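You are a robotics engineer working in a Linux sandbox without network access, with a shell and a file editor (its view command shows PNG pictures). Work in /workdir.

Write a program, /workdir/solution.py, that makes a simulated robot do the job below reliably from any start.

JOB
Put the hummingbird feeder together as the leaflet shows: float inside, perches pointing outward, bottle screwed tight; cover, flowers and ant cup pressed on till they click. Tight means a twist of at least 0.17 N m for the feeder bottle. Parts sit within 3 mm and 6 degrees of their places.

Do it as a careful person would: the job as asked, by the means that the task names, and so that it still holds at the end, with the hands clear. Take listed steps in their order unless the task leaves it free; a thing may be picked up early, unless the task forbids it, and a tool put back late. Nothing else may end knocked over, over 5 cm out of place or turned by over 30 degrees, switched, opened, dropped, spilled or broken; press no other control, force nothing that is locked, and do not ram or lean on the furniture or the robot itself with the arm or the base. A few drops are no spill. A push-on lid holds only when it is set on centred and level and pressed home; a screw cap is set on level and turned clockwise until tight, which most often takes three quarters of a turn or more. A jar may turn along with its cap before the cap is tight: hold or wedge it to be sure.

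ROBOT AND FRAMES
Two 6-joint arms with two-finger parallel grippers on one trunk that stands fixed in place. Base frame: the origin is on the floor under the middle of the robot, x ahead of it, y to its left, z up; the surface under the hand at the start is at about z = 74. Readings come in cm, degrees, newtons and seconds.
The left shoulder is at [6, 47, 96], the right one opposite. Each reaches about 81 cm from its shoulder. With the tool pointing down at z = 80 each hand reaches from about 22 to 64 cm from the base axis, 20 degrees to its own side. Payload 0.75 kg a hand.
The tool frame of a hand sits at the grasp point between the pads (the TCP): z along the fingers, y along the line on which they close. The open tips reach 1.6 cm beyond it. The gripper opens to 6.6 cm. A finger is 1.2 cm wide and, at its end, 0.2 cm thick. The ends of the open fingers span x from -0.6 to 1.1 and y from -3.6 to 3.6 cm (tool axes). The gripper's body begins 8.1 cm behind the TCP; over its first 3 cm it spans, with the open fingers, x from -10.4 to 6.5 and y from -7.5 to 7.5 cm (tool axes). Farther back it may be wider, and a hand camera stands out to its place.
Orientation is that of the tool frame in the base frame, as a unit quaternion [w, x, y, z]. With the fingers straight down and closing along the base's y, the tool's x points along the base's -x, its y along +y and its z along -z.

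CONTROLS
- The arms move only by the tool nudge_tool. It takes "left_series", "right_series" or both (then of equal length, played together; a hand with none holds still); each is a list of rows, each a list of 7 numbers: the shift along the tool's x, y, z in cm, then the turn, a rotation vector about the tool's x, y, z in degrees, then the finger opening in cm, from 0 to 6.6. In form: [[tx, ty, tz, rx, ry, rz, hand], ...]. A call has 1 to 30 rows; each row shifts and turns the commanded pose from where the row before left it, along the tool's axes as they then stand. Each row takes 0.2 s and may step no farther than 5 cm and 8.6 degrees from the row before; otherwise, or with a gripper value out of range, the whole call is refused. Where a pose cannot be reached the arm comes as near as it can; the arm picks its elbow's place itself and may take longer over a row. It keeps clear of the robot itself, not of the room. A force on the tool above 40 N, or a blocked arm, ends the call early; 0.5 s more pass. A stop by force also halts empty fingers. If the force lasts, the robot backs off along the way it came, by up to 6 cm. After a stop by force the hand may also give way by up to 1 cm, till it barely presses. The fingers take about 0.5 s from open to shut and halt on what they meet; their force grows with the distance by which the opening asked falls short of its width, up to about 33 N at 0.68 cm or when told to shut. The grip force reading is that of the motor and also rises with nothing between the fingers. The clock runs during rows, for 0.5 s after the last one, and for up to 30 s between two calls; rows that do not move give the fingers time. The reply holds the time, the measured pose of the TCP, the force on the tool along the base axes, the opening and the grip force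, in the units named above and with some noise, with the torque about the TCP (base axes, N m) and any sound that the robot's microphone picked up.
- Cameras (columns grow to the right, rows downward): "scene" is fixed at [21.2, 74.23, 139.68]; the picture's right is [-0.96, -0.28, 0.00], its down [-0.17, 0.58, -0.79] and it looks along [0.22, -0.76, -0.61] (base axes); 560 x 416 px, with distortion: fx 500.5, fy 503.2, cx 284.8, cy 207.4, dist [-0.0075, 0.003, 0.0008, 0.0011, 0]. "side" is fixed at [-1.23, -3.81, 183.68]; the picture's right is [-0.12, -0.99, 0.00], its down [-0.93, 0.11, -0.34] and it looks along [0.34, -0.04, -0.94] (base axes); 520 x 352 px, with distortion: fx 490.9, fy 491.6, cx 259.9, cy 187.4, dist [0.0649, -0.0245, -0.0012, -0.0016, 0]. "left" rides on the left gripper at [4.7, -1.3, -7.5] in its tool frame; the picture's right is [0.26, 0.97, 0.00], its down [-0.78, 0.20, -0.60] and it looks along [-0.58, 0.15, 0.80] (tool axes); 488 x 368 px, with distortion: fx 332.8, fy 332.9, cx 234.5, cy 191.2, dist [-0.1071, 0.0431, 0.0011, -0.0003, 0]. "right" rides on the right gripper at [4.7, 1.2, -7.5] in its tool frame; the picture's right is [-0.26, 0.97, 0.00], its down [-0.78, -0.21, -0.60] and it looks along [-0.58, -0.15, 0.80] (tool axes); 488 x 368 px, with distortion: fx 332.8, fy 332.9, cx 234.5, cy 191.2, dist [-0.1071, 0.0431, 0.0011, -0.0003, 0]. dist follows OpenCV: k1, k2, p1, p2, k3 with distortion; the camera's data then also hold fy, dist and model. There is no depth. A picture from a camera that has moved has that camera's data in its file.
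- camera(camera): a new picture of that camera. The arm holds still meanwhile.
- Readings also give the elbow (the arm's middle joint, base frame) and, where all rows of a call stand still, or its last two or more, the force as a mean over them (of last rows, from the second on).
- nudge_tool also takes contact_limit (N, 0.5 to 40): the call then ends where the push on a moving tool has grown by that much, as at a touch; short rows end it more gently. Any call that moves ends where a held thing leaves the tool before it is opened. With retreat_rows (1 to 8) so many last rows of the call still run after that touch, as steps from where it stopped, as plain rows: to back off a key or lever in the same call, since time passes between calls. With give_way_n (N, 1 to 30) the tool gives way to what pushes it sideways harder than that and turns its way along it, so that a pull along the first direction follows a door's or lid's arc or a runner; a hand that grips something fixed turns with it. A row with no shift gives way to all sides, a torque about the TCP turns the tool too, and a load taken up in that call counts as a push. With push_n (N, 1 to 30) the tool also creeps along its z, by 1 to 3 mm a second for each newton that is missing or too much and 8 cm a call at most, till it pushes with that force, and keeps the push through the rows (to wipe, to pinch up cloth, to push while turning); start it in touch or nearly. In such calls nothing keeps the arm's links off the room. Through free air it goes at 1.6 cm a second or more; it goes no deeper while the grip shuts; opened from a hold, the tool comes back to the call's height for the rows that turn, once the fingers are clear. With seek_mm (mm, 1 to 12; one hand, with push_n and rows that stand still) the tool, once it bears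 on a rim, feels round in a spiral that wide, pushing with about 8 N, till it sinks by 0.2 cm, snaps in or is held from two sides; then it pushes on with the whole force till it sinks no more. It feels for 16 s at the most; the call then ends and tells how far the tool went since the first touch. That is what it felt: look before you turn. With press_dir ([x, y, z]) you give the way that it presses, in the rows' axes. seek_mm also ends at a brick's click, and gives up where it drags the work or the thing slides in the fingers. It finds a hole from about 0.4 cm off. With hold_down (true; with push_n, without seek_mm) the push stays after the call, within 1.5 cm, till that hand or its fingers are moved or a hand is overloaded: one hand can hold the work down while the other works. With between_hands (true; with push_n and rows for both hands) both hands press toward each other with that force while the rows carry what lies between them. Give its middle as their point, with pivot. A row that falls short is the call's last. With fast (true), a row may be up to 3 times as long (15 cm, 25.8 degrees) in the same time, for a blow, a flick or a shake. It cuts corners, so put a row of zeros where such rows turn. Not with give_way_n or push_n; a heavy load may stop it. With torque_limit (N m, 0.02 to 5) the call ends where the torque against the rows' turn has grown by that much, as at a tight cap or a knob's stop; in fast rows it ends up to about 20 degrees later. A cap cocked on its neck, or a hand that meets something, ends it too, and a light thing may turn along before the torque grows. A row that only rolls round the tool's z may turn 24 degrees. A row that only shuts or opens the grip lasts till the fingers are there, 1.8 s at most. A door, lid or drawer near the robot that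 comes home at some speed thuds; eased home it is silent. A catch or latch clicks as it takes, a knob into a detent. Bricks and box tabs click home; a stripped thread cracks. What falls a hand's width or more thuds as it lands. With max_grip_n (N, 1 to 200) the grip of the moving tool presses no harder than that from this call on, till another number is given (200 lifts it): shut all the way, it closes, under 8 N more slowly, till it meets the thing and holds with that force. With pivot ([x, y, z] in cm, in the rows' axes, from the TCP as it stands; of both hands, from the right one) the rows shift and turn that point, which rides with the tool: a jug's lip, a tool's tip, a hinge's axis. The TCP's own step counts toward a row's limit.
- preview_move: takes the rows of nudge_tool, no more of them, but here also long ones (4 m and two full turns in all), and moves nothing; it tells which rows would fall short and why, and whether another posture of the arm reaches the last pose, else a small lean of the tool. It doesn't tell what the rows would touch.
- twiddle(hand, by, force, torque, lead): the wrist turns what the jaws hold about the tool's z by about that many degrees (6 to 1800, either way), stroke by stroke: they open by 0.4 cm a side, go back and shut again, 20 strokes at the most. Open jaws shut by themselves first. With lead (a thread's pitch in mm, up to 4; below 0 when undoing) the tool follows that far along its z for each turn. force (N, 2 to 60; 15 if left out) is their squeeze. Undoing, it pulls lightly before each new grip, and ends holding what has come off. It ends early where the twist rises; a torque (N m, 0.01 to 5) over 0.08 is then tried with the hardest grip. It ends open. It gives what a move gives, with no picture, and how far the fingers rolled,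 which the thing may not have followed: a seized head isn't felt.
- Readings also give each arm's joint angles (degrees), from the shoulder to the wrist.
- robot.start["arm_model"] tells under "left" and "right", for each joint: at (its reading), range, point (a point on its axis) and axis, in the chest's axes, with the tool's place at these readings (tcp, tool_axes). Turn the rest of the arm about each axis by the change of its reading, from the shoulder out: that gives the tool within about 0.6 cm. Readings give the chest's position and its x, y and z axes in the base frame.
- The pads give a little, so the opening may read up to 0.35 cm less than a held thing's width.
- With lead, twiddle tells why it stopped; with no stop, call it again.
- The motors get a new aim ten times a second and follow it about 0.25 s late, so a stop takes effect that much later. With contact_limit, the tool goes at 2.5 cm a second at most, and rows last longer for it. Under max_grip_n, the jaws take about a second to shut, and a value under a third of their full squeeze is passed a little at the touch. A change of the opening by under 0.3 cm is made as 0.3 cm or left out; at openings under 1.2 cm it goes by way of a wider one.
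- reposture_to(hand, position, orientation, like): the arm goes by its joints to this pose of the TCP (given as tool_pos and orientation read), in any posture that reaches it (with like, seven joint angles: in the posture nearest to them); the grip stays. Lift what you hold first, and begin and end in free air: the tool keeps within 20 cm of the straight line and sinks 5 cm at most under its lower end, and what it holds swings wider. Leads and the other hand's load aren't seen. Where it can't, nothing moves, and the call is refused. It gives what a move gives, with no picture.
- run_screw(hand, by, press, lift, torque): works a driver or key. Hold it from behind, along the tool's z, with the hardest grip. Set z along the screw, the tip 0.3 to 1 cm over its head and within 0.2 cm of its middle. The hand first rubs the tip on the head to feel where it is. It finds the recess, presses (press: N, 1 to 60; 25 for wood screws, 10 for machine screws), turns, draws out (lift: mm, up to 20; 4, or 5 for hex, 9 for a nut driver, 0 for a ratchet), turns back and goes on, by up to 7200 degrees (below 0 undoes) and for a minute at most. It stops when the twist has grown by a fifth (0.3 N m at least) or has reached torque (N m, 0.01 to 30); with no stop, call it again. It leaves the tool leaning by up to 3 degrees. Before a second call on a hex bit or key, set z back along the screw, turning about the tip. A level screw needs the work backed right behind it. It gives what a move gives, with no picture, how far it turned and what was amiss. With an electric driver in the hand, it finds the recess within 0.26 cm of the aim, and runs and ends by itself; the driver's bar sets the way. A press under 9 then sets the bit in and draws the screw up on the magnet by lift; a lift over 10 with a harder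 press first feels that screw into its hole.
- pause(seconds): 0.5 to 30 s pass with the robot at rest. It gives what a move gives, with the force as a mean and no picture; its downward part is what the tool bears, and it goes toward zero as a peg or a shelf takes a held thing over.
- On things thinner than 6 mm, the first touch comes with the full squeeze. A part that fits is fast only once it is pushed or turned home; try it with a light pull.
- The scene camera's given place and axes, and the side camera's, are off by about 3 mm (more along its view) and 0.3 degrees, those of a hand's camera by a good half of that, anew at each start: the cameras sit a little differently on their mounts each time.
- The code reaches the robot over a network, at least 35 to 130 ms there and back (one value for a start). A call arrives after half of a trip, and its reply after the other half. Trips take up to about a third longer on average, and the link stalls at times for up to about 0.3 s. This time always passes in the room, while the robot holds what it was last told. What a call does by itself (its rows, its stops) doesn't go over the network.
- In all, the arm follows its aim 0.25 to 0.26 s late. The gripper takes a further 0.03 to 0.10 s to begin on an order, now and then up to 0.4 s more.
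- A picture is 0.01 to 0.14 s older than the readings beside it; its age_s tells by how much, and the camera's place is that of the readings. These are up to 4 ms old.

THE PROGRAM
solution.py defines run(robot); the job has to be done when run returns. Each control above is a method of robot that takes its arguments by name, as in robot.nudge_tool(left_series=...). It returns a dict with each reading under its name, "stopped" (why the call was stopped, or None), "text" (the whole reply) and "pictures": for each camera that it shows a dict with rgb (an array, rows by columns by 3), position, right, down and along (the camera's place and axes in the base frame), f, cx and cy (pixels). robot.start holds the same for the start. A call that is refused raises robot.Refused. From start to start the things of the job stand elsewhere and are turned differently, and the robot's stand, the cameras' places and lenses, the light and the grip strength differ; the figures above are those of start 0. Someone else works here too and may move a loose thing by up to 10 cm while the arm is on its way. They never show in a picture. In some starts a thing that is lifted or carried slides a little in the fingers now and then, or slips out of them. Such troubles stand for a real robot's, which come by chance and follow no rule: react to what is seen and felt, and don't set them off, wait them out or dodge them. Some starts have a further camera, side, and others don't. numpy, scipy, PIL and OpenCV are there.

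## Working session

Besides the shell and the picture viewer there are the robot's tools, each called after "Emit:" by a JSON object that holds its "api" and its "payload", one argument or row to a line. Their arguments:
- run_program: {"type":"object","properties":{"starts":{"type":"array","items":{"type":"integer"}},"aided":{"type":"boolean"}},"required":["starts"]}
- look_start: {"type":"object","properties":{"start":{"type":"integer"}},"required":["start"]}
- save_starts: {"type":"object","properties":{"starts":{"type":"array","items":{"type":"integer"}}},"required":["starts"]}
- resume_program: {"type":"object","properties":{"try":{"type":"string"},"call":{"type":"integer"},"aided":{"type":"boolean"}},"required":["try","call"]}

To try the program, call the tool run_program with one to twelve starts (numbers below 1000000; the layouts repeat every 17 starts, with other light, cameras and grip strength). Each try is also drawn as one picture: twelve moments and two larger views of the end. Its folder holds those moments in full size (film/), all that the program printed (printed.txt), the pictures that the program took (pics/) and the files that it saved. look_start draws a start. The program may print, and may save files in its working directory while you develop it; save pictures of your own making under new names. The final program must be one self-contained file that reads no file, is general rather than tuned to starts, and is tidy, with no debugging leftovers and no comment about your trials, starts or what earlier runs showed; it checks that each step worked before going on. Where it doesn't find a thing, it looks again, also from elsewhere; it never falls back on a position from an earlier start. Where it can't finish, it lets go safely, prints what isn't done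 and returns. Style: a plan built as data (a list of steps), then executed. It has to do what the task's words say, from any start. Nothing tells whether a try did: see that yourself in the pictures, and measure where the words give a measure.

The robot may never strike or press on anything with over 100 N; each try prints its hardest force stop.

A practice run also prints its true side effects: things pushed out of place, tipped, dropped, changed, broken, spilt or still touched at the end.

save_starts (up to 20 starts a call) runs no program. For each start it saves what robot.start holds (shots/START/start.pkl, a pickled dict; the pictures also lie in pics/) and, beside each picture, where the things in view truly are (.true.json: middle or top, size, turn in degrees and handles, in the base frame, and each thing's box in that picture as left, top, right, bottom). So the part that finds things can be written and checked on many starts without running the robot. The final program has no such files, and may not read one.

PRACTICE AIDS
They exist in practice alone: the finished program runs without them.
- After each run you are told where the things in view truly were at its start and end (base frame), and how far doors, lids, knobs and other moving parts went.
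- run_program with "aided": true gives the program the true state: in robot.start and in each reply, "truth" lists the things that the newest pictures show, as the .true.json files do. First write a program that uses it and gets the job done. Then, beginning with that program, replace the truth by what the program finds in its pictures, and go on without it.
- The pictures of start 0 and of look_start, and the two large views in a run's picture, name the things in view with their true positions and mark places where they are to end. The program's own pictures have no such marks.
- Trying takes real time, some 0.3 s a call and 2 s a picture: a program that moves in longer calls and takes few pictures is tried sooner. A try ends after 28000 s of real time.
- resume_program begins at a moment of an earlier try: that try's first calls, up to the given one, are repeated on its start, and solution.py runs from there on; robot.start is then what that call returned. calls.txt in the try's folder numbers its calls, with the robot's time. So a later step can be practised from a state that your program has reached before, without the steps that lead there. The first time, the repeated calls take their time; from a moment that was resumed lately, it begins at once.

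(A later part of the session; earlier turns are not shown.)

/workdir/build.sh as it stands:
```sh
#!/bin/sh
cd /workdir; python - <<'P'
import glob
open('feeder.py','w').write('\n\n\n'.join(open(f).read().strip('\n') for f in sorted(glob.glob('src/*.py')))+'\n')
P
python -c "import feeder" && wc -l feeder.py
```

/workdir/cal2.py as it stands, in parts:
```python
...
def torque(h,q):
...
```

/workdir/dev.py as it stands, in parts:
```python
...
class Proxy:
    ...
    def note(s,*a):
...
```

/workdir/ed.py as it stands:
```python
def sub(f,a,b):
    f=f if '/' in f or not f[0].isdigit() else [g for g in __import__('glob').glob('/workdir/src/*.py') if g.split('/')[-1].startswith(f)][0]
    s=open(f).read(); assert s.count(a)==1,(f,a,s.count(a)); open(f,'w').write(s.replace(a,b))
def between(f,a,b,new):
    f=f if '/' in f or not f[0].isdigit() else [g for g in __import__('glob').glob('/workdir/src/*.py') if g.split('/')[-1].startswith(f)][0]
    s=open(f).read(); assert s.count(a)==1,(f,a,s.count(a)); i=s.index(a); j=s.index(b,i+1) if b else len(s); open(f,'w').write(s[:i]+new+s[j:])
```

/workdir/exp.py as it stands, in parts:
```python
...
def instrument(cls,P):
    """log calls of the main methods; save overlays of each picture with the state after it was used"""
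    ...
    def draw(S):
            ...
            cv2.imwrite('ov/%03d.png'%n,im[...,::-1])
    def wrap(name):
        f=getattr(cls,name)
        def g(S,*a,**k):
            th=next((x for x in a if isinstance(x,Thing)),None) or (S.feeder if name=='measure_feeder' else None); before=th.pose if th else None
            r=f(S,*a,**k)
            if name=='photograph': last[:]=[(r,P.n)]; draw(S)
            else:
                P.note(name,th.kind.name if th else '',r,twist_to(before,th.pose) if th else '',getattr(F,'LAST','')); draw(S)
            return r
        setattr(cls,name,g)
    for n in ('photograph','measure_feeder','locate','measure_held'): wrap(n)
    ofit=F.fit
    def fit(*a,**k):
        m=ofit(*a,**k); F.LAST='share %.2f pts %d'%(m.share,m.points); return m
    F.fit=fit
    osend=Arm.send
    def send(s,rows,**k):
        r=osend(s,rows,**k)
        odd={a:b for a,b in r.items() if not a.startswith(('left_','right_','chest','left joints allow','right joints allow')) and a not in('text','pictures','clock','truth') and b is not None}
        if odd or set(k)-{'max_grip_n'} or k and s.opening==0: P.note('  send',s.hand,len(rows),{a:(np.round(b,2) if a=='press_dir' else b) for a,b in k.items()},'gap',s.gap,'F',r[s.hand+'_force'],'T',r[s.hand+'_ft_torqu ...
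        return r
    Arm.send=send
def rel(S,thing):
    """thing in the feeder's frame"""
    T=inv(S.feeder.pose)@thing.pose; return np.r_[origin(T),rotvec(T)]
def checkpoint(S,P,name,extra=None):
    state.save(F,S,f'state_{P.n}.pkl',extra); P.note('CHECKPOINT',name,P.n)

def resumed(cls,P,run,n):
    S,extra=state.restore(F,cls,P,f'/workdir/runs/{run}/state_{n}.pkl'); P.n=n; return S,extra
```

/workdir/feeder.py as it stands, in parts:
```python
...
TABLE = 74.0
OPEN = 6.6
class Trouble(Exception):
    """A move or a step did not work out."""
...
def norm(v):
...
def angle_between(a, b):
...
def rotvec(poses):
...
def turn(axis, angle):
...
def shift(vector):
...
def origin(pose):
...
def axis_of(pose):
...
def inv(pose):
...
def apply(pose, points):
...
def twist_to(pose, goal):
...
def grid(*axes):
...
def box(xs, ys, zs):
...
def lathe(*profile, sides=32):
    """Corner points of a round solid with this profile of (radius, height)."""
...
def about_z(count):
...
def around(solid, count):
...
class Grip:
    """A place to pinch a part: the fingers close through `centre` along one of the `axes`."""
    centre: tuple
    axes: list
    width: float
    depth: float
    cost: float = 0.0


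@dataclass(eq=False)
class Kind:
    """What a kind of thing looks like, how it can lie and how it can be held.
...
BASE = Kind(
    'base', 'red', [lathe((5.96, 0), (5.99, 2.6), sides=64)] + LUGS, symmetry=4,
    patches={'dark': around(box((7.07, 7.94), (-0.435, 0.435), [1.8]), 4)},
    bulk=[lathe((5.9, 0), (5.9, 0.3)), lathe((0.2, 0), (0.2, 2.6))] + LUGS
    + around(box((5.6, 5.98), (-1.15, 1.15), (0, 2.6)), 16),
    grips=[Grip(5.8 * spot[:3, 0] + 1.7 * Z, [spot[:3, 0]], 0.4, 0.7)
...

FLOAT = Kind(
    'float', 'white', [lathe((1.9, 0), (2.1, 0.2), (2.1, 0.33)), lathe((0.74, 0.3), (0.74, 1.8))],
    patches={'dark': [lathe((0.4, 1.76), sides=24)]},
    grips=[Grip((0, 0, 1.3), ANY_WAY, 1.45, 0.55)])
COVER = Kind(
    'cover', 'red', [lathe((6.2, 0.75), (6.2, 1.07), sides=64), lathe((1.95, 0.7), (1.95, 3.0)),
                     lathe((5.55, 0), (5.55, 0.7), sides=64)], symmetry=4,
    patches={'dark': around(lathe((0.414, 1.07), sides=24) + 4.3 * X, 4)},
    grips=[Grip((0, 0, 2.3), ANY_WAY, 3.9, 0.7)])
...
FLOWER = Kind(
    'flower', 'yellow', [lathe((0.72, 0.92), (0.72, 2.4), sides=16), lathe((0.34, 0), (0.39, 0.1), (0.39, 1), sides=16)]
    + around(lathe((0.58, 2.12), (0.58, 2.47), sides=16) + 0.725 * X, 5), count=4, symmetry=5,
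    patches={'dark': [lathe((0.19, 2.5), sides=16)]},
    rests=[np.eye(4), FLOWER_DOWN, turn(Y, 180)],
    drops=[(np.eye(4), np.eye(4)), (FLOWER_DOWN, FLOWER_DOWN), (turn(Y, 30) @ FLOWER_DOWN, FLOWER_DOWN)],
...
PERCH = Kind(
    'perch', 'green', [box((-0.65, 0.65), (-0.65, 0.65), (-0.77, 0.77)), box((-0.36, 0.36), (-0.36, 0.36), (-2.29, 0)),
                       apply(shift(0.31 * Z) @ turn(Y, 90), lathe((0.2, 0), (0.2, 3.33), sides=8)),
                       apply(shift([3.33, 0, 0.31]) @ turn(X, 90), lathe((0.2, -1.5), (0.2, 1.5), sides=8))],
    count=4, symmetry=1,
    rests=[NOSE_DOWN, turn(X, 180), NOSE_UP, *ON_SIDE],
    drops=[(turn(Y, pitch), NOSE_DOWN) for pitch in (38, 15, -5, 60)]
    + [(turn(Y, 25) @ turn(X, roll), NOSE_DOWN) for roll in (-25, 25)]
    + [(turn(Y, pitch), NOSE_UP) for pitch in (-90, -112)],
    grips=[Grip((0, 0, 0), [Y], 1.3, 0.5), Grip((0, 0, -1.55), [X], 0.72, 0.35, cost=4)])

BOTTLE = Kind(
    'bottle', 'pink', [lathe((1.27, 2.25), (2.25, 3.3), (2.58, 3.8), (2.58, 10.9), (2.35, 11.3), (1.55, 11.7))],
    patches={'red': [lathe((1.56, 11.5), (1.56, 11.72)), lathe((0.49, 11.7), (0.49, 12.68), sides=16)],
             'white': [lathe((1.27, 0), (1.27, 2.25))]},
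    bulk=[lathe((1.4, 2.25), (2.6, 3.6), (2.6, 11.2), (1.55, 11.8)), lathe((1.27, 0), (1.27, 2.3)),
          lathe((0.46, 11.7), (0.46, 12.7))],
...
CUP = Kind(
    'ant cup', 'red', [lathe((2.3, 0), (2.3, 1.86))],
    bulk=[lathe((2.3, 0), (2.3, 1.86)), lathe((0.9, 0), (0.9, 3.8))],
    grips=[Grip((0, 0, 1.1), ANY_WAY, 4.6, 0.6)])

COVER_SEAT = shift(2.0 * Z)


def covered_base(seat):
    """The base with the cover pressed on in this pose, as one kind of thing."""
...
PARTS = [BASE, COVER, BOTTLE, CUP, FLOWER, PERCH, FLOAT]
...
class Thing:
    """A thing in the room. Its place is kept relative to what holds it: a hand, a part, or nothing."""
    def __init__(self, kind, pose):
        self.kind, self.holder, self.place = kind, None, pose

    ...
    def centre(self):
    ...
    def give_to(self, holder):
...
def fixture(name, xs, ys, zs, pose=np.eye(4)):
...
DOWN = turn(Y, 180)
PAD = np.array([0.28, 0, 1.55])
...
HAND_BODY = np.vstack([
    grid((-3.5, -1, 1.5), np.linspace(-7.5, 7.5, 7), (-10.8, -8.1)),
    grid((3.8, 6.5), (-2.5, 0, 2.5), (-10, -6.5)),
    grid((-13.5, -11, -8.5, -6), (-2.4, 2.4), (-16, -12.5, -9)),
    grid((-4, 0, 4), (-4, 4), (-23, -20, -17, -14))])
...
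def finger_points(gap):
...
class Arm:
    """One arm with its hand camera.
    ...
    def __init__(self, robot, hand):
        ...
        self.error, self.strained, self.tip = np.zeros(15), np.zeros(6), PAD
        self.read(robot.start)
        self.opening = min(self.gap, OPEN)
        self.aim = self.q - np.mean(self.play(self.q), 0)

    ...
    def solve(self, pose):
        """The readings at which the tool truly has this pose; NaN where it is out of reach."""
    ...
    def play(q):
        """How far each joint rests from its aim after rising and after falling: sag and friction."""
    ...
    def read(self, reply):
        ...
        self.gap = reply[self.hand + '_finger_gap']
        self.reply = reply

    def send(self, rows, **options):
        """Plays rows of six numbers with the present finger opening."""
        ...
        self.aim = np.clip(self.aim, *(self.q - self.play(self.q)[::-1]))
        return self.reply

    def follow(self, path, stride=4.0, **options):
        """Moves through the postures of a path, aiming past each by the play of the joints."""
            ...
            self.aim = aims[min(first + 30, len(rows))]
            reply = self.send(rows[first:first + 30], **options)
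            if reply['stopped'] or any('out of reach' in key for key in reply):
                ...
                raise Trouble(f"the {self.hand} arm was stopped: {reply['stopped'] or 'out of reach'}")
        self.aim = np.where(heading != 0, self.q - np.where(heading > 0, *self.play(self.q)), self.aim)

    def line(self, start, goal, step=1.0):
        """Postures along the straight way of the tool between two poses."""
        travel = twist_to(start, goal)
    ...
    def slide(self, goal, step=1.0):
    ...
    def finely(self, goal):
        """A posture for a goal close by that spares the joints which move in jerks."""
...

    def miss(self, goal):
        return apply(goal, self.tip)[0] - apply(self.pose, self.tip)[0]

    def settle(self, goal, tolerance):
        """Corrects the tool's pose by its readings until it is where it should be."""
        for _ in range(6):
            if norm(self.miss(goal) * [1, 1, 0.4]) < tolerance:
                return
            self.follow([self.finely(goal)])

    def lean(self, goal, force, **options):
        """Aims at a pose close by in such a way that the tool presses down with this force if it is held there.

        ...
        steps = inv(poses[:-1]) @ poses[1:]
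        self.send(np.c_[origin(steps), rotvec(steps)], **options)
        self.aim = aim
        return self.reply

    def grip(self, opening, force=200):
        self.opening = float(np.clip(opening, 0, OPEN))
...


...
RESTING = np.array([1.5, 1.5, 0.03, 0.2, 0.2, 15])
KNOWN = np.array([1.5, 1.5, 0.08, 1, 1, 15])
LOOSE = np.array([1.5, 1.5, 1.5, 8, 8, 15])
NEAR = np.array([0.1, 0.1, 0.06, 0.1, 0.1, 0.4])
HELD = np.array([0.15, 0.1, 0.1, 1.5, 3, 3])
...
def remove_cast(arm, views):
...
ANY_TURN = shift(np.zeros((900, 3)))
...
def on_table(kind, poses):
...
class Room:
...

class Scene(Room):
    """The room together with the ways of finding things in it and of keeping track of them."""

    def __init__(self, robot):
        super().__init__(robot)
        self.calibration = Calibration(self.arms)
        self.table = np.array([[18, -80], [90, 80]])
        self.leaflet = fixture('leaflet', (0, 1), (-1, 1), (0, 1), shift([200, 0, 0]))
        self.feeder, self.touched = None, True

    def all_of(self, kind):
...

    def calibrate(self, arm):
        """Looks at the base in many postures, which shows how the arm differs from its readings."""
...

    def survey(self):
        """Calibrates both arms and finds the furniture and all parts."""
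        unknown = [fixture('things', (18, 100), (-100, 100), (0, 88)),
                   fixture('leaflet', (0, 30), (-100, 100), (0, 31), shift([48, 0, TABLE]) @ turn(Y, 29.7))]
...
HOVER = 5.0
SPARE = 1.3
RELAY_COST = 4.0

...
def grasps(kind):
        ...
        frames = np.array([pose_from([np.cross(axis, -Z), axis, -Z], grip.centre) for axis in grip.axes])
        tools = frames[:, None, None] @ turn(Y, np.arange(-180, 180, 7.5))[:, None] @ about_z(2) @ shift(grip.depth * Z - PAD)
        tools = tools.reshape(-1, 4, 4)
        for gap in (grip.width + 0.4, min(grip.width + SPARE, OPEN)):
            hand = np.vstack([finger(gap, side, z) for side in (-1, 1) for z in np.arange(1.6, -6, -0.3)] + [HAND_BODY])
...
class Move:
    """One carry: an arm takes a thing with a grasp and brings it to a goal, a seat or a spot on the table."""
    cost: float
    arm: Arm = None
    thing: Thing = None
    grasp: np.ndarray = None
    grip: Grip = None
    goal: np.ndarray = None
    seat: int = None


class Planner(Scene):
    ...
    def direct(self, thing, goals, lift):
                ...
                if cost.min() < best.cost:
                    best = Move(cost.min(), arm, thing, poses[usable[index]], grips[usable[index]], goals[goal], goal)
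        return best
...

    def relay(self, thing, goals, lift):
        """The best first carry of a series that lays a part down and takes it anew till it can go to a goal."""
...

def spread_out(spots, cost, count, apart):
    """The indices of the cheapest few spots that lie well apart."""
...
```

View /workdir/view/a.png

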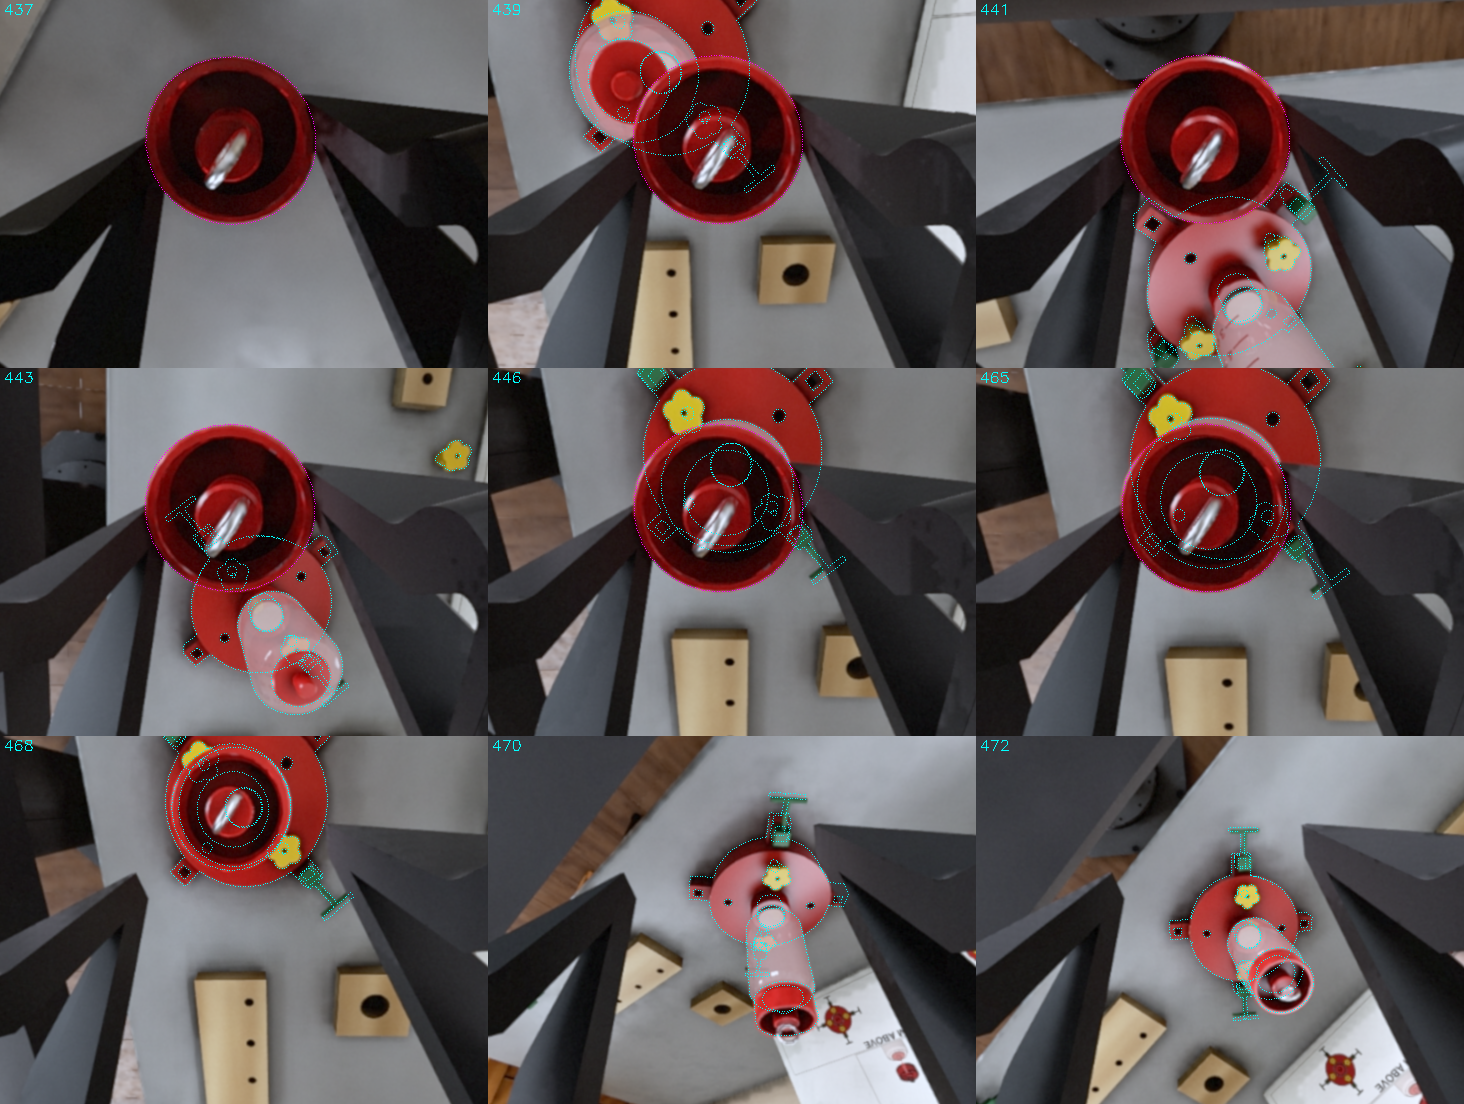

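```bash
cd /workdir
python - <<'P'
from ed import *
# parts
between('10',"    + around(box((5.6, 5.98)","FLOAT = Kind(","    + around(box((5.6, 5.98), (-1.15, 1.15), (0, 2.6)), 16))\n\n")
sub('10',"    cost: float = 0.0\n","    cost: float = 0.0\n    step: float = 7.5\n")
sub('10','''    """A place to pinch a part: the fingers close through `centre` along one of the `axes`."""''',
'''    """A place to pinch a part: the fingers close through `centre` along one of the `axes`.

    Their tips reach `depth` past it, from any side in steps of `step` degrees.
    """''')
sub('10',"for pitch in (38, 15, -5, 60)]","for pitch in (38, 10, -14, 60)]")
sub('10',"grips=[Grip((0, 0, 0), [Y], 1.3, 0.5), Grip((0, 0, -1.55), [X], 0.72, 0.35, cost=4)])",
"grips=[Grip((0, 0, 0), [Y], 1.3, 0.5, step=5),\n           Grip((1.85, 0, 0.31), list(turn(X, np.arange(0, 180, 18))[:, :3, 1]), 0.4, 0.45, cost=3, step=15)])")
sub('10',"COVER_SEAT = shift(2.0 * Z)\n\n\n","\n")
sub('10',"self.kind, self.holder, self.place = kind, None, pose","self.kind, self.holder, self.place, self.lost = kind, None, pose, False")
sub('20',"grid((-13.5, -11, -8.5, -6), (-2.4, 2.4), (-16, -12.5, -9)),","grid((-10.4, -8.2, -6), (-2.4, 2.4), (-11, -8.5)),\n    grid((-13.5, -10, -6), (-2.4, 2.4), (-16, -11.3)),")
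sub('20',"        self.reply = reply\n","""        self.force, self.torque = (np.array(reply[self.hand + name]) for name in ('_force', '_ft_torque'))
        self.reply = reply
""")
sub('20',"        return self.reply\n\n    def follow","        self.snapped |= 'snap' in str(self.reply.get('heard'))\n        return self.reply\n\n    def follow")
sub('20',"        self.read(robot.start)\n","        self.snapped = False\n        self.read(robot.start)\n")
between('20',"    def miss(self","    def lean(",'''    def miss(self, goal):
        return apply(goal, self.tip)[0] - apply(self.pose, self.tip)[0]

    def settle(self, goal, tolerance):
        """Corrects the place of the tip sideways, by the readings, and lowers it if it is too high."""
        for _ in range(5):
            miss = self.miss(goal)
            if norm(miss[:2]) < tolerance and miss[2] > -0.15:
                return
            self.follow([self.finely(shift(-max(miss[2], 0) * Z) @ goal)])

''')
sub('20',"    def lean(self, goal, force, **options):","    def lean(self, goal, force):")
sub('20',"""        self.send(np.c_[origin(steps), rotvec(steps)], **options)
        self.aim = aim
        return self.reply
""","""        self.insist(np.c_[origin(steps), rotvec(steps)])
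        self.aim = aim
""")
sub('20',"    def follow(self, path, stride=4.0, **options):",'''    def insist(self, rows):
        """Plays rows that have to run to their end."""
        reply = self.send(rows)
        if reply['stopped'] or any('out of reach' in key for key in reply):
            self.aim = self.q - np.mean(self.play(self.q), 0)
            raise Trouble(f"the {self.hand} arm was stopped: {reply['stopped'] or 'out of reach'}")

    def follow(self, path, stride=4.0):''')
between('20',"            reply = self.send(rows[first:first + 30], **options)","        self.aim = np.where(heading","            self.insist(rows[first:first + 30])\n")
sub('20',"self.aim)\n\n    def line(","self.aim)\n        self.strained = np.zeros(6)\n\n    def line(")
between('20',"    def grip(",None,'''    def grip(self, opening):
        self.opening = float(np.clip(opening, 0, OPEN))
        self.send(np.zeros((1, 6)))
''')
sub('30',"NEAR = np.array([0.1, 0.1, 0.06, 0.1, 0.1, 0.4])","LEVEL = np.array([0.4, 0.4, 0.08, 0.15, 0.15, 2])\nSEATED = np.array([0.06, 0.06, 0.06, 1, 1, 2])")
# scene
sub('60',"        self.feeder, self.touched = None, True\n","        self.feeder = None\n")
sub('60',"        self.calibration = Calibration(self.arms)\n","")
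between('60',"    def calibrate(","    def survey(",'''    def calibrate(self):
        """Looks at the base in many postures, which shows how the arms differ from their readings."""
        calibration, base = Calibration(self.arms), self.feeder
        for arm in self.arms[::-1]:
            self.use(arm)
            postures, used = [], 0
            while used < 8 and len(postures) < 13:
                postures.append(self.viewpoint(arm, apply(base.pose, FEEDER_MARKS), (23, 34), postures, slant=50))
                self.go(arm, postures[-1])
                view = self.photograph(arm)
                match = self.search(base, [(view, view.blocked)], LOOSE, LOOSE)
                if match.score > 0.7 and match.points > 100:
                    change = twist_to(base.pose, match.pose)
                    if not calibration.stays or norm(change[[0, 1, 5]] / [1, 1, 6]) > (1 if used > 1 else 5):
                        calibration.begin_stay(match.pose)
                    calibration.add(view, match)
                    base.pose, used = calibration.stays[-1], used + 1
            if used < 5:
                raise Trouble(f'the {arm.hand} camera does not see the base')

''')
between('60',"        unknown = [fixture('things'",None,'''        self.things, self.feeder, views = [], None, []
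        self.furniture[2:] = [fixture('things', (18, 100), (-100, 100), (0, 88)),
                              fixture('leaflet', (0, 30), (-100, 100), (0, 31), shift([48, 0, TABLE]) @ turn(Y, 29.7))]
        for aside in (0, 8, 4):
            for arm in self.arms:
                views += self.sweep(arm, aside)
                remove_cast(arm, [view for view in views if view.arm is arm])
            if self.feeder is None:
                match = best_of(self.spotted(BASE, views, [], LOOSE))
                if match.score < 0.7:
                    continue
                self.feeder = Thing(BASE, on_table(BASE, levelled(match.pose)))
                self.things.append(self.feeder)
                self.calibrate()
                self.table = np.array(find_table(views))
                self.leaflet = find_leaflet(views, self.table[1, 0])
            for kind in PARTS[1:]:
                self.discover(kind, views)
            if all(len(self.all_of(kind)) == kind.count for kind in PARTS):
                break
        if self.feeder is None:
            raise Trouble('the base is nowhere to be seen')
        self.things += find_blocks(views, self.things, self.on_table_top)
        self.furniture[2:] = [self.leaflet, fixture('wall', (self.table[1, 0], 200), (-200, 200), (0, 200))]

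    # looking again

    def search(self, thing, sights, near, anew):
        """The best match of a thing close to where it was or, failing that, in its neighbourhood."""
        kind, (view, hidden) = thing.kind, sights[-1]
        match = refine(sights, kind, thing.pose, near)
        if match.score < 0.8:
            blobs_near = candidates(view, kind, hidden, lambda spot: norm((spot - thing.centre)[:2]) < 16 and self.on_table_top(spot))
            other = best_of(recognise(sights, kind, blob, anew) for blob in blobs_near)
            if max(match.score, other.score) < 0.75 and len(sights) > 1 and kind in (PERCH, FLOWER):
                odd = best_of(recognise(sights, kind, blob, LOOSE, ANY_TURN) for blob in blobs_near)
                other = odd if odd.score > other.score + 0.05 else other
            match = other if other.score > match.score + 0.03 else match
        match.pose = spun_like(kind, match.pose, thing.pose)
        return match

    def locate(self, thing, views):
        """Updates a thing's pose from pictures; False if they do not show it."""
        if thing is self.feeder:
            thing.pose = on_table(BASE, levelled(thing.pose))
        match = self.search(thing, [self.sight(view, thing) for view in views], LEVEL if thing is self.feeder else KNOWN, RESTING)
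        if match.score < 0.55 or match.points < (50 if thing is self.feeder else 25):
            return False
        thing.pose, thing.lost = match.pose, False
        return True

    def inspect(self, arm, thing):
        """Looks at a thing from near, and if it is gone, round about from higher up."""
        self.use(arm)
        size, postures, views = thing.kind.looks.radius, [], []
        for attempt in range(8):
            points, distances = marks_of(thing), (13 + size, 18 + size)
            if attempt and not views:
                points, distances = thing.centre + lathe((5, 0), (11, 0), sides=12), (27, 36)
            postures.append(self.viewpoint(arm, points, distances, postures, slant=35))
            self.go(arm, postures[-1])
            views = views[-1:] + [self.photograph(arm)]
            if self.locate(thing, views):
                if len(views) > 1 or thing.kind is not PERCH and distances[0] < 27:
                    return
            else:
                view, hidden = self.sight(views[-1], thing)
                unsure = candidates(view, thing.kind, hidden, lambda spot: norm(spot - thing.centre) < 3)
                views = [view] if unsure or self.locate(thing, [view]) else []
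        if thing is not self.feeder:
            self.things.remove(thing)
        raise Trouble(f'the {thing.kind.name} is not where it was')

    def measure_held(self, view, thing):
        """Fits the part between the fingers; False if it is not there."""
        match = fit([self.sight(view, thing)], thing.kind, thing.pose, HELD, (12, 8, 5, 3, 2), view.arm.pose[:3, :3])
        if match.share < 0.4 or match.points < 20:
            return False
        thing.pose = match.pose
        return True

    def sits(self, view, thing):
        """How well a picture shows a part in the place where it has been put, from 0 to 1."""
        sights = [self.sight(view, thing)]
        return refine(sights, thing.kind, thing.pose, SEATED).score if in_sight(view, thing.kind, thing.pose, sights[0][1]) > 0.3 else 0
''')
sub('60',"class Scene(Room):",'''FEEDER_MARKS = lathe((8.5, 1), (6, 2.6), sides=12)


def marks_of(thing):
    """A few points spread over a thing."""
    points = thing.kind.looks.points
    return apply(thing.pose, points[::1 + len(points) // 40])


class Scene(Room):''')
# planner
sub('70',"np.arange(-180, 180, 7.5)","np.arange(-180, 180, grip.step)")
sub('70',"    seat: int = None\n","")
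sub('70',"goals[goal], goal)","goals[goal])")
between('70',"    def relay(self","def spread_out",'''    def places_for(self, thing):
        """Free places on the table: the poses in which to let a thing go, those it comes to rest in, and their cost."""
        kind = thing.kind
        spots, room = self.free_spots([thing], 3 + kind.looks.radius)
        crowded = np.maximum(kind.looks.radius + 6 - room, 0) ** 2 / 8 + np.where(room < kind.looks.radius + 1.5, np.inf, 0)
        reach = np.array([stretch(arm, spots, 48) + np.maximum(38 - distance_from(arm, spots), 0) for arm in self.arms])
        chosen = {index for score in (*reach, reach.sum(0)) for index in spread_out(spots, score + crowded, 2, 5)}
        if not chosen:
            raise Trouble(f'there is no room for the {kind.name}')
        places = [(spots[index], crowded[index], yaw, drop) for index in chosen for yaw in about_z(12) for drop in kind.drops]
        let_go, resting = (on_table(kind, np.array([shift(spot) @ yaw @ drop[k] @ shift(-kind.looks.centre)
                                                    for spot, _, yaw, drop in places])) for k in (0, 1))
        return let_go, resting, np.array([crowd + angle_between(drop[0][2, :3], drop[1][2, :3]) / 40 for _, crowd, _, drop in places])

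    def over_table(self, arm, kind, places):
        """The cost of each grasp on a part in each of these free places."""
        poses, grips = grasps(kind)
        hands = np.array([apply(pose, np.vstack([finger_points(grip.gap)[[0, 1, 4, 5, 60, 61, 64, 65]], HAND_BODY]))
                          for pose, grip in zip(poses, grips)])
        levels, same = np.unique(places[:, 2].round(3), axis=0, return_inverse=True)
        lowest = (hands @ levels[:, :3].T + levels[:, 3] - TABLE - np.r_[np.zeros(8), np.full(len(HAND_BODY), 0.6)][:, None]).min(1)
        place, index = np.nonzero(lowest.T[same.ravel()] > 0.15)
        cost = np.full((len(places), len(poses)), np.inf)
        cost[place, index] = self.strain(arm, places[place] @ poses[index])
        return cost

    def relay(self, thing, goals, lift):
        """The best first carry of a series that lays a part down and takes it anew till it can go to a goal."""
        poses, grips = grasps(thing.kind)
        let_go, resting, penalty = self.places_for(thing)
        penalty, extra = penalty + RELAY_COST, np.array([grip.cost for grip in grips])
        seat = [self.effort(arm, goals[:, None] @ poses, grips, lift, self.obstacles(thing, arm)).min(0) + extra for arm in self.arms]
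        put, take = ([self.over_table(arm, thing.kind, places) for arm in self.arms] for places in (let_go, resting))
        onward = np.full(len(let_go), np.inf)
        for _ in range(3):
            held = [np.minimum(seat[k], (put[k] + (onward + penalty)[:, None]).min(0)) for k in range(2)]
            onward = np.min([(take[k] + held[k] + extra).min(1) for k in range(2)], 0)
        best = Move(np.inf)
        for k, arm in enumerate(self.arms):
            cost = self.fetching(arm, thing) + put[k] + (onward + penalty)[:, None]
            order = np.argsort(cost, axis=None)[:min(np.isfinite(cost).sum(), 400)]
            place, index = np.unravel_index(order, cost.shape)
            if len(order):
                total = cost[place, index] - put[k][place, index] + self.effort(
                    arm, let_go[place] @ poses[index], [grips[i] for i in index], 3, self.obstacles(thing, arm))
                if total.min() < best.cost:
                    place, index = place[total.argmin()], index[total.argmin()]
                    best = Move(total.min(), arm, thing, poses[index], grips[index], let_go[place], resting[place])
        return best

    def next_move(self, things, goals, lift):
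        """A good carry for one of the things: straight to a goal if that is easy enough."""
        best = Move(np.inf)
        for plan, good_enough in ((self.direct, 3), (self.relay, 12)):
            for thing in sorted(things, key=lambda thing: norm(thing.centre - self.feeder.centre)):
                best = min(best, plan(thing, goals, lift), key=lambda move: move.cost)
                if best.cost < good_enough:
                    break
            if best.cost < 8:
                break
        if best.arm is None:
            raise Trouble(f'no hand can bring the {things[0].kind.name} to its place')
        return best

    def site_cost(self, spots, parts):
        """How hard it is to bring the parts to a feeder that stands on these spots, and to screw its bottle tight."""
        onto = np.array([stretch(arm, spots, 51) for arm in self.arms])
        cost = 30 * np.min([stretch(arm, spots, 53) for arm in self.arms], 0)
        for part in parts:
            fetch = np.array([stretch(arm, part.centre, 55) for arm in self.arms])
            cost += np.minimum((fetch[:, None] + onto).min(0) - fetch.min(), onto.min(0) + 2 * RELAY_COST)
        return cost

    def better_site(self, parts):
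        """The carry of the feeder to a place that suits the parts better; its cost is net of that gain."""
        feeder = self.feeder
        spots, room = self.free_spots([feeder], 9, step=1)
        cost = self.site_cost(spots, parts) + np.where(room > 9.6, np.maximum(13 - room, 0) ** 2 / 4, np.inf)
        cost += np.maximum(31 - spots[:, 0], 0) ** 2 / 2 - self.site_cost(feeder.centre[None], parts)
        best = Move(np.inf)
        for index in spread_out(spots, cost, 5, 4):
            if cost[index] < min(best.cost, -RELAY_COST):
                move = self.direct(feeder, shift(spots[index]) @ about_z(12), 3)
                move.cost += cost[index]
                best = min(best, move, key=lambda move: move.cost)
        return best


def distance_from(arm, spots):
    return norm((spots - arm.shoulder)[..., :2])


def stretch(arm, spots, easy):
    """A cost that grows as spots lie farther from an arm's shoulder than is easy."""
    return np.maximum(distance_from(arm, spots) - easy, 0) ** 2 / 50


''')
sub('70',"    goal: np.ndarray = None\n","    goal: np.ndarray = None\n    rest: np.ndarray = None\n")
sub('70','''a seat or a spot on the table."""''','''a seat or a spot on the table.

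    A part that is let go over the table comes to `rest` in a pose of its own.
    """''')
s=open('src/70_planner.py').read().replace("min(grip.width + SPARE, OPEN)","grip.gap").replace("SPARE = 1.3\n",""); open('src/70_planner.py','w').write(s)
sub('10',"    step: float = 7.5\n","""    step: float = 7.5

    @property
    def gap(self):
        return min(self.width + 1.3, OPEN)
""")
P
cat > src/80_skills.py <<'E'
# ---------------------------------------------------------------- handling parts

class Handler(Planner):
    """Takes parts, carries them, sets them down and pushes them into their seats."""

    def __init__(self, robot):
        super().__init__(robot)
        self.move = None

    def go_to(self, arm, pose):
        posture = arm.solve(pose)
        if np.isnan(posture).any():
            raise Trouble(f'the {arm.hand} arm cannot reach that far')
        self.go(arm, posture)

    def pick(self, move):
        """Takes a thing and lifts it; False if it has turned out to lie otherwise than was thought."""
        arm, thing, planned = move.arm, move.thing, move.thing.pose
        self.use(arm)
        arm.opening = arm.gap = move.grip.gap
        self.go(arm, self.side_step(arm, thing.pose @ move.grasp @ shift(-HOVER * Z), marks_of(thing)))
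        views = []
        for distance in (2.5, 0):
            views.append(self.photograph(arm))
            if not self.locate(thing, views) and (distance or not self.locate(thing, views[:1])):
                self.inspect(arm, thing)
                return False
            change = twist_to(planned, thing.pose)
            if norm(change[:3]) > 1 or norm(change[3:]) > 12:
                return False
            goal = thing.pose @ move.grasp
            if distance:
                self.go_to(arm, goal @ shift(-HOVER * Z))
            arm.slide(goal @ shift(-distance * Z))
        arm.tip = PAD
        arm.settle(goal, 0.15)
        arm.grip(0)
        if not self.holds(move):
            self.let_go(move)
            thing.lost = True
            raise Trouble(f'the fingers missed the {thing.kind.name}')
        self.move = move
        thing.give_to(arm)
        arm.slide(shift(3 * Z) @ arm.pose)
        self.check_held(move)
        return True

    @staticmethod
    def holds(move):
        return max(move.grip.width - 0.5, 0.05) < move.arm.gap < move.grip.width + 0.25

    def check_held(self, move):
        view = self.photograph(move.arm)
        if not self.measure_held(view, move.thing):
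            raise Trouble(f'the {move.thing.kind.name} is not between the fingers as it should be')
        return view

    def let_go(self, move, holder=None):
        move.thing.give_to(holder)
        self.move = None
        move.arm.grip(move.grip.gap)
        move.arm.slide(move.arm.pose @ shift(-HOVER * Z))

    def lay_down(self, move):
        arm, thing = move.arm, move.thing
        self.go_to(arm, shift(3 * Z) @ move.goal @ inv(thing.place))
        self.check_held(move)
        arm.slide(shift(0.1 * Z) @ move.goal @ inv(thing.place))
        self.let_go(move)
        thing.pose, thing.lost = move.goal if move.rest is None else move.rest, True

    def recover(self):
        """Gets the hands empty and clear after a mishap; a part that is still held is laid on the table."""
        move, self.move = self.move, None
        if move is None:
            for arm in self.arms:
                if self.clearance(arm, arm.q[None], arm.gap, self.obstacles(arm))[0] < 1:
                    arm.slide(arm.pose @ shift(-3 * Z))
            return
        arm, thing = move.arm, move.thing
        arm.grip(0)
        if arm.gap < min(0.5 * move.grip.width, move.grip.width - 0.35):
            thing.give_to(None)
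            thing.pose, thing.lost = on_table(thing.kind, thing.pose), True
            return
        self.move = move
        arm.slide(shift(2.5 * Z) @ arm.pose)
        let_go, resting, cost = self.places_for(thing)
        cost = cost + self.effort(arm, let_go @ inv(thing.place), [move.grip], 3, self.obstacles(arm))
        move.goal, move.rest = let_go[cost.argmin()], resting[cost.argmin()]
        self.lay_down(move)

    def line_up(self, move, seat, depth):
        """Holds a part just over the mouth of its seat, by pictures of both; returns the tool's pose at home."""
        arm, thing, feeder = move.arm, move.thing, self.feeder

        def goal(height):
            return feeder.pose @ seat @ shift(height * Z) @ inv(thing.place)

        bottom = thing.kind.bulk.low[2] * Z
        marks = np.vstack([apply(seat, lathe((1.2, depth), sides=12) + bottom), FEEDER_MARKS])
        for _ in range(4):
            self.go(arm, self.side_step(arm, goal(depth + 2), apply(feeder.pose, marks)))
            before = feeder.pose
            if not self.locate(feeder, [self.check_held(move)]):
                self.inspect(arm, feeder)
            elif norm(origin(before) - origin(feeder.pose)) < 1:
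                break
        self.go_to(arm, goal(depth + 2))
        arm.slide(goal(depth + 0.6))
        self.locate(feeder, [self.check_held(move)])
        arm.tip = apply(thing.place, bottom)[0]
        return goal(0)

    @staticmethod
    def sink(arm, home, depth, force):
        """Lowers the held part into its seat, pressing harder where it resists; returns how high it still is."""
        arm.settle(shift((depth + 0.5) * Z) @ home, 0.05)
        height, push, arm.snapped = -arm.miss(home)[2], 0, False
        for _ in range(40):
            inside = height < depth - 0.4
            arm.lean(shift((height - (0.4 if inside and height > 0.6 else 0.22)) * Z) @ home, push)
            progress, height = height + arm.miss(home)[2], -arm.miss(home)[2]
            stuck = progress < 0.06
            if arm.snapped or height < (-0.5 if force else 0.15) or stuck and arm.force[2] > (max(force, 5) if inside else 7):
                break
            push += stuck * (3.5 if arm.force[2] > 5 else 1.5)
            if push > 36:
                break
        arm.lean(arm.pose, 0)
        return height

    def insert(self, move, seat, joint):
        """Puts the held part into its seat and lets go; a miss is tried again a little to one side."""
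        arm = move.arm
        for attempt in range(6):
            aside = shift(turn(Z, 137 * attempt)[:3, 0] * 0.05 * max(attempt - 1, 0))
            height = self.sink(arm, aside @ self.line_up(move, seat, joint.depth), joint.depth, joint.force)
            if arm.snapped if joint.clicks else abs(height) < 0.45:
                self.let_go(move, self.feeder)
                move.thing.place = seat
                return
            arm.slide(shift((joint.depth + 2 - height) * Z) @ arm.pose)
        raise Trouble(f'the {move.thing.kind.name} does not go home')
E
cat > src/90_assembly.py <<'E'
# ---------------------------------------------------------------- the assembly

@dataclass(eq=False)
class Joint:
    """How a kind of part is put on.

    It may sit in any of the `seats`, which are given on the base or on the cover, in any of `spins` turns;
    it goes `depth` deep and is pressed with `force` newtons at the most.
    """
    kind: Kind
    seats: np.ndarray
    spins: int
    depth: float
    force: float
    clicks: bool = False
    on_cover: bool = False


FLOAT_ON_PIN = Joint(FLOAT, shift([0.4 * Z]), 24, 2.2, 0)
COVER_ON_BASE = Joint(COVER, shift([2.02 * Z]), 4, 0.65, 32, clicks=True)
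FLOWER_IN_COVER = Joint(FLOWER, about_z(4) @ shift([4.3, 0, 0.15]), 20, 0.92, 27, clicks=True, on_cover=True)
PERCH_IN_LUG = Joint(PERCH, about_z(4) @ shift([7.5, 0, 2.57]), 1, 1.52, 8)
BOTTLE_IN_NECK = Joint(BOTTLE, shift([3.95 * Z]), 24, 1.07, 5)
CUP_ON_STUD = Joint(CUP, shift([14.86 * Z]), 24, 1.0, 32, clicks=True)

THREAD_TURN = 900
THREAD_PITCH = 0.3
TIGHT = 0.17
WRIST_FRICTION = 0.05


class Assembler(Handler):
    """The steps of the leaflet. Each can be begun again after a mishap."""

    def __init__(self, robot):
        super().__init__(robot)
        self.cover_seat, self.screwed = None, 0

    def mounted(self, kind):
        return [thing for thing in self.all_of(kind) if thing.holder is self.feeder]

    def loose(self, kind):
        return [thing for thing in self.all_of(kind) if thing.holder is None]

    def nearest_arm(self, thing):
        return min(self.arms, key=lambda arm: distance_from(arm, thing.centre) + 0.2 * norm(origin(arm.pose) - thing.centre))

    def update(self, kind):
        """Looks for all things that are not where they were, and sweeps the table if no part of this kind is known."""
        for thing in [thing for thing in self.things if thing.lost]:
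            self.inspect(self.nearest_arm(thing), thing)
        if not self.loose(kind):
            aside = self.random.uniform(0, 8)
            self.discover(kind, [view for arm in self.arms for view in self.sweep(arm, aside)])
        if not self.loose(kind):
            raise Trouble(f'no {kind.name} is to be seen')

    def mount(self, joint, count=1):
        """Puts on parts of a kind until `count` of them sit."""
        kind = joint.kind
        for _ in range(8):
            if len(self.mounted(kind)) >= count:
                return
            self.update(kind)
            seats = self.cover_seat @ joint.seats if joint.on_cover else joint.seats
            seats = [seat for seat in seats if all(norm(origin(seat) - origin(part.place)) > 1 for part in self.mounted(kind))]
            goals = (self.feeder.pose @ np.array(seats)[:, None] @ about_z(joint.spins)).reshape(-1, 4, 4)
            move = self.next_move(self.loose(kind), goals, joint.depth + 2.3)
            seat = inv(self.feeder.pose) @ move.goal
            if not self.pick(move):
                continue
            if move.rest is not None:
                self.lay_down(move)
                continue
            self.insert(move, seat, joint)
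            if not joint.clicks and not self.confirm(move.arm, move.thing):
                raise Trouble(f'the {kind.name} does not sit in its place')
        if len(self.mounted(kind)) < count:
            raise Trouble(f'the {kind.name} could not be taken')

    def confirm(self, arm, thing):
        """Whether pictures show a part in its seat; if not, it counts as loose and lost."""
        postures = []
        for attempt in range(3):
            if attempt:
                points = np.vstack([marks_of(thing), apply(self.feeder.pose, FEEDER_MARKS)])
                postures.append(self.viewpoint(arm, points, (20, 28), postures))
                self.go(arm, postures[-1])
            view = self.photograph(arm)
            self.locate(self.feeder, [view])
            if self.sits(view, thing) > 0.55:
                return True
        thing.give_to(None)
        thing.lost = True
        return False

    def close_base(self):
        """Presses the cover on; from then on base and cover are one thing."""
        feeder = self.feeder
        if self.cover_seat is None:
            self.mount(COVER_ON_BASE)
            self.things = [thing for thing in self.things if thing.holder is not feeder]
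            self.cover_seat = COVER_ON_BASE.seats[0]
            feeder.kind = covered_base(self.cover_seat)
        arm = self.nearest_arm(feeder)
        self.use(arm)
        self.go(arm, self.viewpoint(arm, apply(feeder.pose, FEEDER_MARKS), (20, 25), slant=30))
        view = self.photograph(arm)
        for _ in range(3):
            if not self.locate(feeder, [view]):
                self.inspect(arm, feeder)
                raise Trouble('the feeder has moved')
            cover = fit([self.sight(view, feeder)], COVER, feeder.pose @ self.cover_seat, np.r_[SEATED[:3], 0.01, 0.01, 3], (4, 3, 2))
            self.cover_seat = COVER_ON_BASE.seats[0] @ turn(Z, rotvec(inv(feeder.pose) @ cover.pose)[2])
            feeder.kind = covered_base(self.cover_seat)

    def bring_within_reach(self, *kinds):
        """Moves the feeder by its neck if the parts that are still to come are then easier to put on."""
        for _ in range(4):
            self.update(kinds[0])
            move = self.better_site([thing for kind in kinds for thing in self.loose(kind)])
            if move.cost > -1:
                return
            if self.pick(move):
                self.lay_down(move)
                self.inspect(move.arm, self.feeder)
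                return

    def tighten_bottle(self):
        """Screws the bottle in from above while pressing down, which keeps the feeder from turning along."""
        self.mount(BOTTLE_IN_NECK)
        feeder, bottle = self.feeder, self.mounted(BOTTLE)[0]
        grasps_from_above = shift(10.2 * Z) @ about_z(72) @ DOWN
        arm = min(self.arms, key=lambda arm: distance_from(arm, feeder.centre))
        self.use(arm)
        arm.opening, arm.gap, arm.tip = OPEN, OPEN, np.zeros(3)

        def grasp():
            tools = bottle.pose @ grasps_from_above
            return tools[np.nan_to_num(np.abs(arm.solve(tools)[:, 5] + 158), nan=999).argmin()]

        self.go(arm, self.side_step(arm, shift(HOVER * Z) @ grasp(), apply(feeder.pose, FEEDER_MARKS)))
        if not self.locate(feeder, [self.photograph(arm)]):
            self.inspect(arm, feeder)
        self.go_to(arm, shift(HOVER * Z) @ grasp())
        twist = 0
        while twist < TIGHT + 0.07 and self.screwed < 1.6 * THREAD_TURN:
            arm.follow([arm.solve(grasp())]) if twist else arm.slide(grasp())
            arm.settle(grasp(), 0.1)
            turned, twist = self.stroke(arm)
            self.screwed += turned
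            bottle.place = shift(-THREAD_PITCH * min(self.screwed, THREAD_TURN) / 360 * Z) @ BOTTLE_IN_NECK.seats[0]
        arm.slide(arm.pose @ shift(-HOVER * Z))
        feeder.lost = True
        if twist < TIGHT + 0.03 or self.screwed < 0.7 * THREAD_TURN:
            raise Trouble(f'the bottle has a twist of {twist:.2f} N m after {self.screwed:.0f} degrees')

    @staticmethod
    def stroke(arm):
        """One turn of the wrist with the bottle; returns how far it went and the twist that it ended with."""
        def press():
            for force in (6, 12, 15, 18):
                if arm.force[2] < 16:
                    arm.lean(arm.pose, force)

        arm.grip(0)
        start, twist = arm.q[5], 0.01
        try:
            if abs(arm.gap - 5.1) > 0.4:
                raise Trouble('the fingers missed the bottle')
            press()
            if arm.send(np.tile([0, 0, 0, 0, 0, 12], (int((135 - start) / 12), 1)), torque_limit=0.12)['stopped']:
                arm.aim = arm.q - arm.play(arm.q)[0]
                press()
                while twist < TIGHT + 0.07 and arm.q[5] < 160:
                    arm.insist([[0, 0, 0, 0, 0, 4]])
                    twist = np.mean([arm.torque[2], arm.send(np.zeros((1, 6))) and arm.torque[2]]) - WRIST_FRICTION
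            arm.lean(arm.pose, 0)
        finally:
            arm.grip(OPEN)
        return arm.q[5] - start, max(twist, 0.01)

    def check_feeder(self):
        """Looks whether the perches and the cup are still in place, and puts back what is not."""
        for joint in (PERCH_IN_LUG, CUP_ON_STUD):
            for part in self.mounted(joint.kind):
                arm = self.nearest_arm(self.feeder)
                self.use(arm)
                self.confirm(arm, part)
            self.mount(joint, joint.kind.count)

    def withdraw(self):
        for arm in self.arms:
            self.park(arm)


@dataclass
class Step:
    name: str
    action: callable
    arguments: tuple = ()


PLAN = [
    Step('find the parts', Assembler.survey),
    Step('set the float on its pin', Assembler.mount, (FLOAT_ON_PIN,)),
    Step('press the cover on', Assembler.close_base),
    Step('stand the feeder where the flowers reach it', Assembler.bring_within_reach, (FLOWER, PERCH, BOTTLE, CUP)),
    *(Step(f'press flower {count} on', Assembler.mount, (FLOWER_IN_COVER, count)) for count in (1, 2, 3, 4)),
    Step('stand the feeder where the other parts reach it', Assembler.bring_within_reach, (PERCH, BOTTLE, CUP)),
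    *(Step(f'set perch {count} in, pointing outward', Assembler.mount, (PERCH_IN_LUG, count)) for count in (1, 2, 3, 4)),
    Step('set the bottle into the neck', Assembler.mount, (BOTTLE_IN_NECK,)),
    Step('screw the bottle tight', Assembler.tighten_bottle),
    Step('press the ant cup on', Assembler.mount, (CUP_ON_STUD,)),
    Step('check the feeder', Assembler.check_feeder),
    Step('take the hands away', Assembler.withdraw),
]
ATTEMPTS = 6


def succeeds(robot, action, *arguments):
    try:
        action(*arguments)
        return True
    except (Trouble, robot.Refused) as trouble:
        print(f'  {trouble}')
        return False


def carry_out(robot, assembler, step):
    for _ in range(ATTEMPTS):
        if succeeds(robot, step.action, assembler, *step.arguments):
            return True
        any(succeeds(robot, assembler.recover) for _ in range(3))
    return False


def run(robot):
    assembler = Assembler(robot)
    for index, step in enumerate(PLAN):
        if not carry_out(robot, assembler, step):
            succeeds(robot, assembler.withdraw)
            print('Not done:', '; '.join(step.name for step in PLAN[index:]))
            return
    print('The feeder is assembled.')
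E
python - <<'P'
s=open('exp.py').read()
i=s.index("    def wrap(name):"); j=s.index("    osend=Arm.send")
s=s[:i]+'''    def wrap(name):
        f=getattr(cls,name)
        def g(S,*a,**k):
            th=next((x for x in a if isinstance(x,Thing)),None); before=th.pose if th else None
            r=f(S,*a,**k)
            if name=='photograph': last[:]=[(r,P.n)]; draw(S)
            elif name=='search': F.SCORE='score %.2f share %.2f pts %d'%(r.score,r.share,r.points)
            elif name in('next_move','better_site'):
                m=r; tl=lambda T:round(angle_between(axis_of(T),-Z))
                P.note('MOVE',name,'%.1f'%m.cost,*((m.thing.kind.name,m.arm.hand,'w',m.grip.width,'tilts',tl(m.thing.pose@m.grasp),tl(m.goal@m.grasp),'from',m.thing.centre,'up',m.thing.pose[2,:3],'to',origin(m.goal),'RELAY' if m.rest is not None else '') if m.arm else ()))
            else:
                P.note(name,th.kind.name,r if name!='sits' else round(r,2),twist_to(before,th.pose),F.SCORE if name=='locate' else F.LAST); draw(S)
            return r
        setattr(cls,name,g)
    for n in ('photograph','locate','measure_held','sits','search','next_move','better_site'): wrap(n)
    F.SCORE=F.LAST=''; ofit=F.fit
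    def fit(*a,**k):
        m=ofit(*a,**k); F.LAST='share %.2f pts %d'%(m.share,m.points); return m
    F.fit=fit
    osink=cls.sink; olean=Arm.lean; trace=[]
    def lean(s,goal,force):
        olean(s,goal,force)
        if trace: trace.append('%d:%.2f,%.2f,%.2f/%.0f'%(force,*(-s.miss(trace[0])),s.force[2]))
    Arm.lean=lean
    def sink(arm,home,depth,force):
        trace[:]=[home]
        try: r=osink(arm,home,depth,force); P.note('SINK %.2f snapped %s'%(r,arm.snapped),' '.join(trace[1:])); return r
        finally: trace.clear()
    cls.sink=staticmethod(sink); ostroke=cls.stroke
    def stroke(arm):
        r=ostroke(arm); P.note('STROKE %.0f %.2f z %.2f'%(*r,arm.pose[2,3])); return r
    cls.stroke=staticmethod(stroke); ogrip=Arm.grip
    def grip(s,o):
        ogrip(s,o)
        if o==0: P.note('grip',s.hand,s.gap,s.force,s.reply[s.hand+'_grasp_force'])
    Arm.grip=grip
'''+s[j:]
s=s.replace("if odd or set(k)-{'max_grip_n'} or k and s.opening==0:","if odd and odd!={'heard':'snap'}:")
s+='''
def full(robot,resume=None,first=None):
    """the plan with checkpoints; resume=(run,call)"""
    P=Proxy(robot); instrument(Assembler,P); S=Assembler(P); i0=0
    if resume: S,i0=resumed(Assembler,P,*resume)
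    def pr(*a): P.note('PRINT',*a)
    F.print=pr; osucc=F.succeeds
    def succeeds(robot,action,*a):
        r=osucc(robot,action,*a)
        if not r: state.save(F,S,f'trouble_{P.n}.pkl',i)
        return r
    F.succeeds=succeeds
    try:
        for i,step in list(enumerate(PLAN))[i0 if first is None else first:]:
            P.note('STEP',i,step.name); state.save(F,S,f'state_{P.n}.pkl',i)
            if not carry_out(P,S,step): P.note('FAILED'); print('FAILED',step.name); succeeds(P,S.withdraw); return
            if i==0: P.note('found',[(t.kind.name[:3],*t.centre[:2].round().tolist()) for t in S.things])
        P.note('DONE'); print('done')
    except Exception: P.note(traceback.format_exc()); print('CRASH')
'''
open('exp.py','w').write(s)
P
cat > solution.py <<'E'
import sys; sys.path.insert(0,'/workdir')
from exp import *
def run(robot): full(robot)
E
./build.sh; python -m pyflakes feeder.py 2>/dev/null | head
```

```text
1858 feeder.py
```

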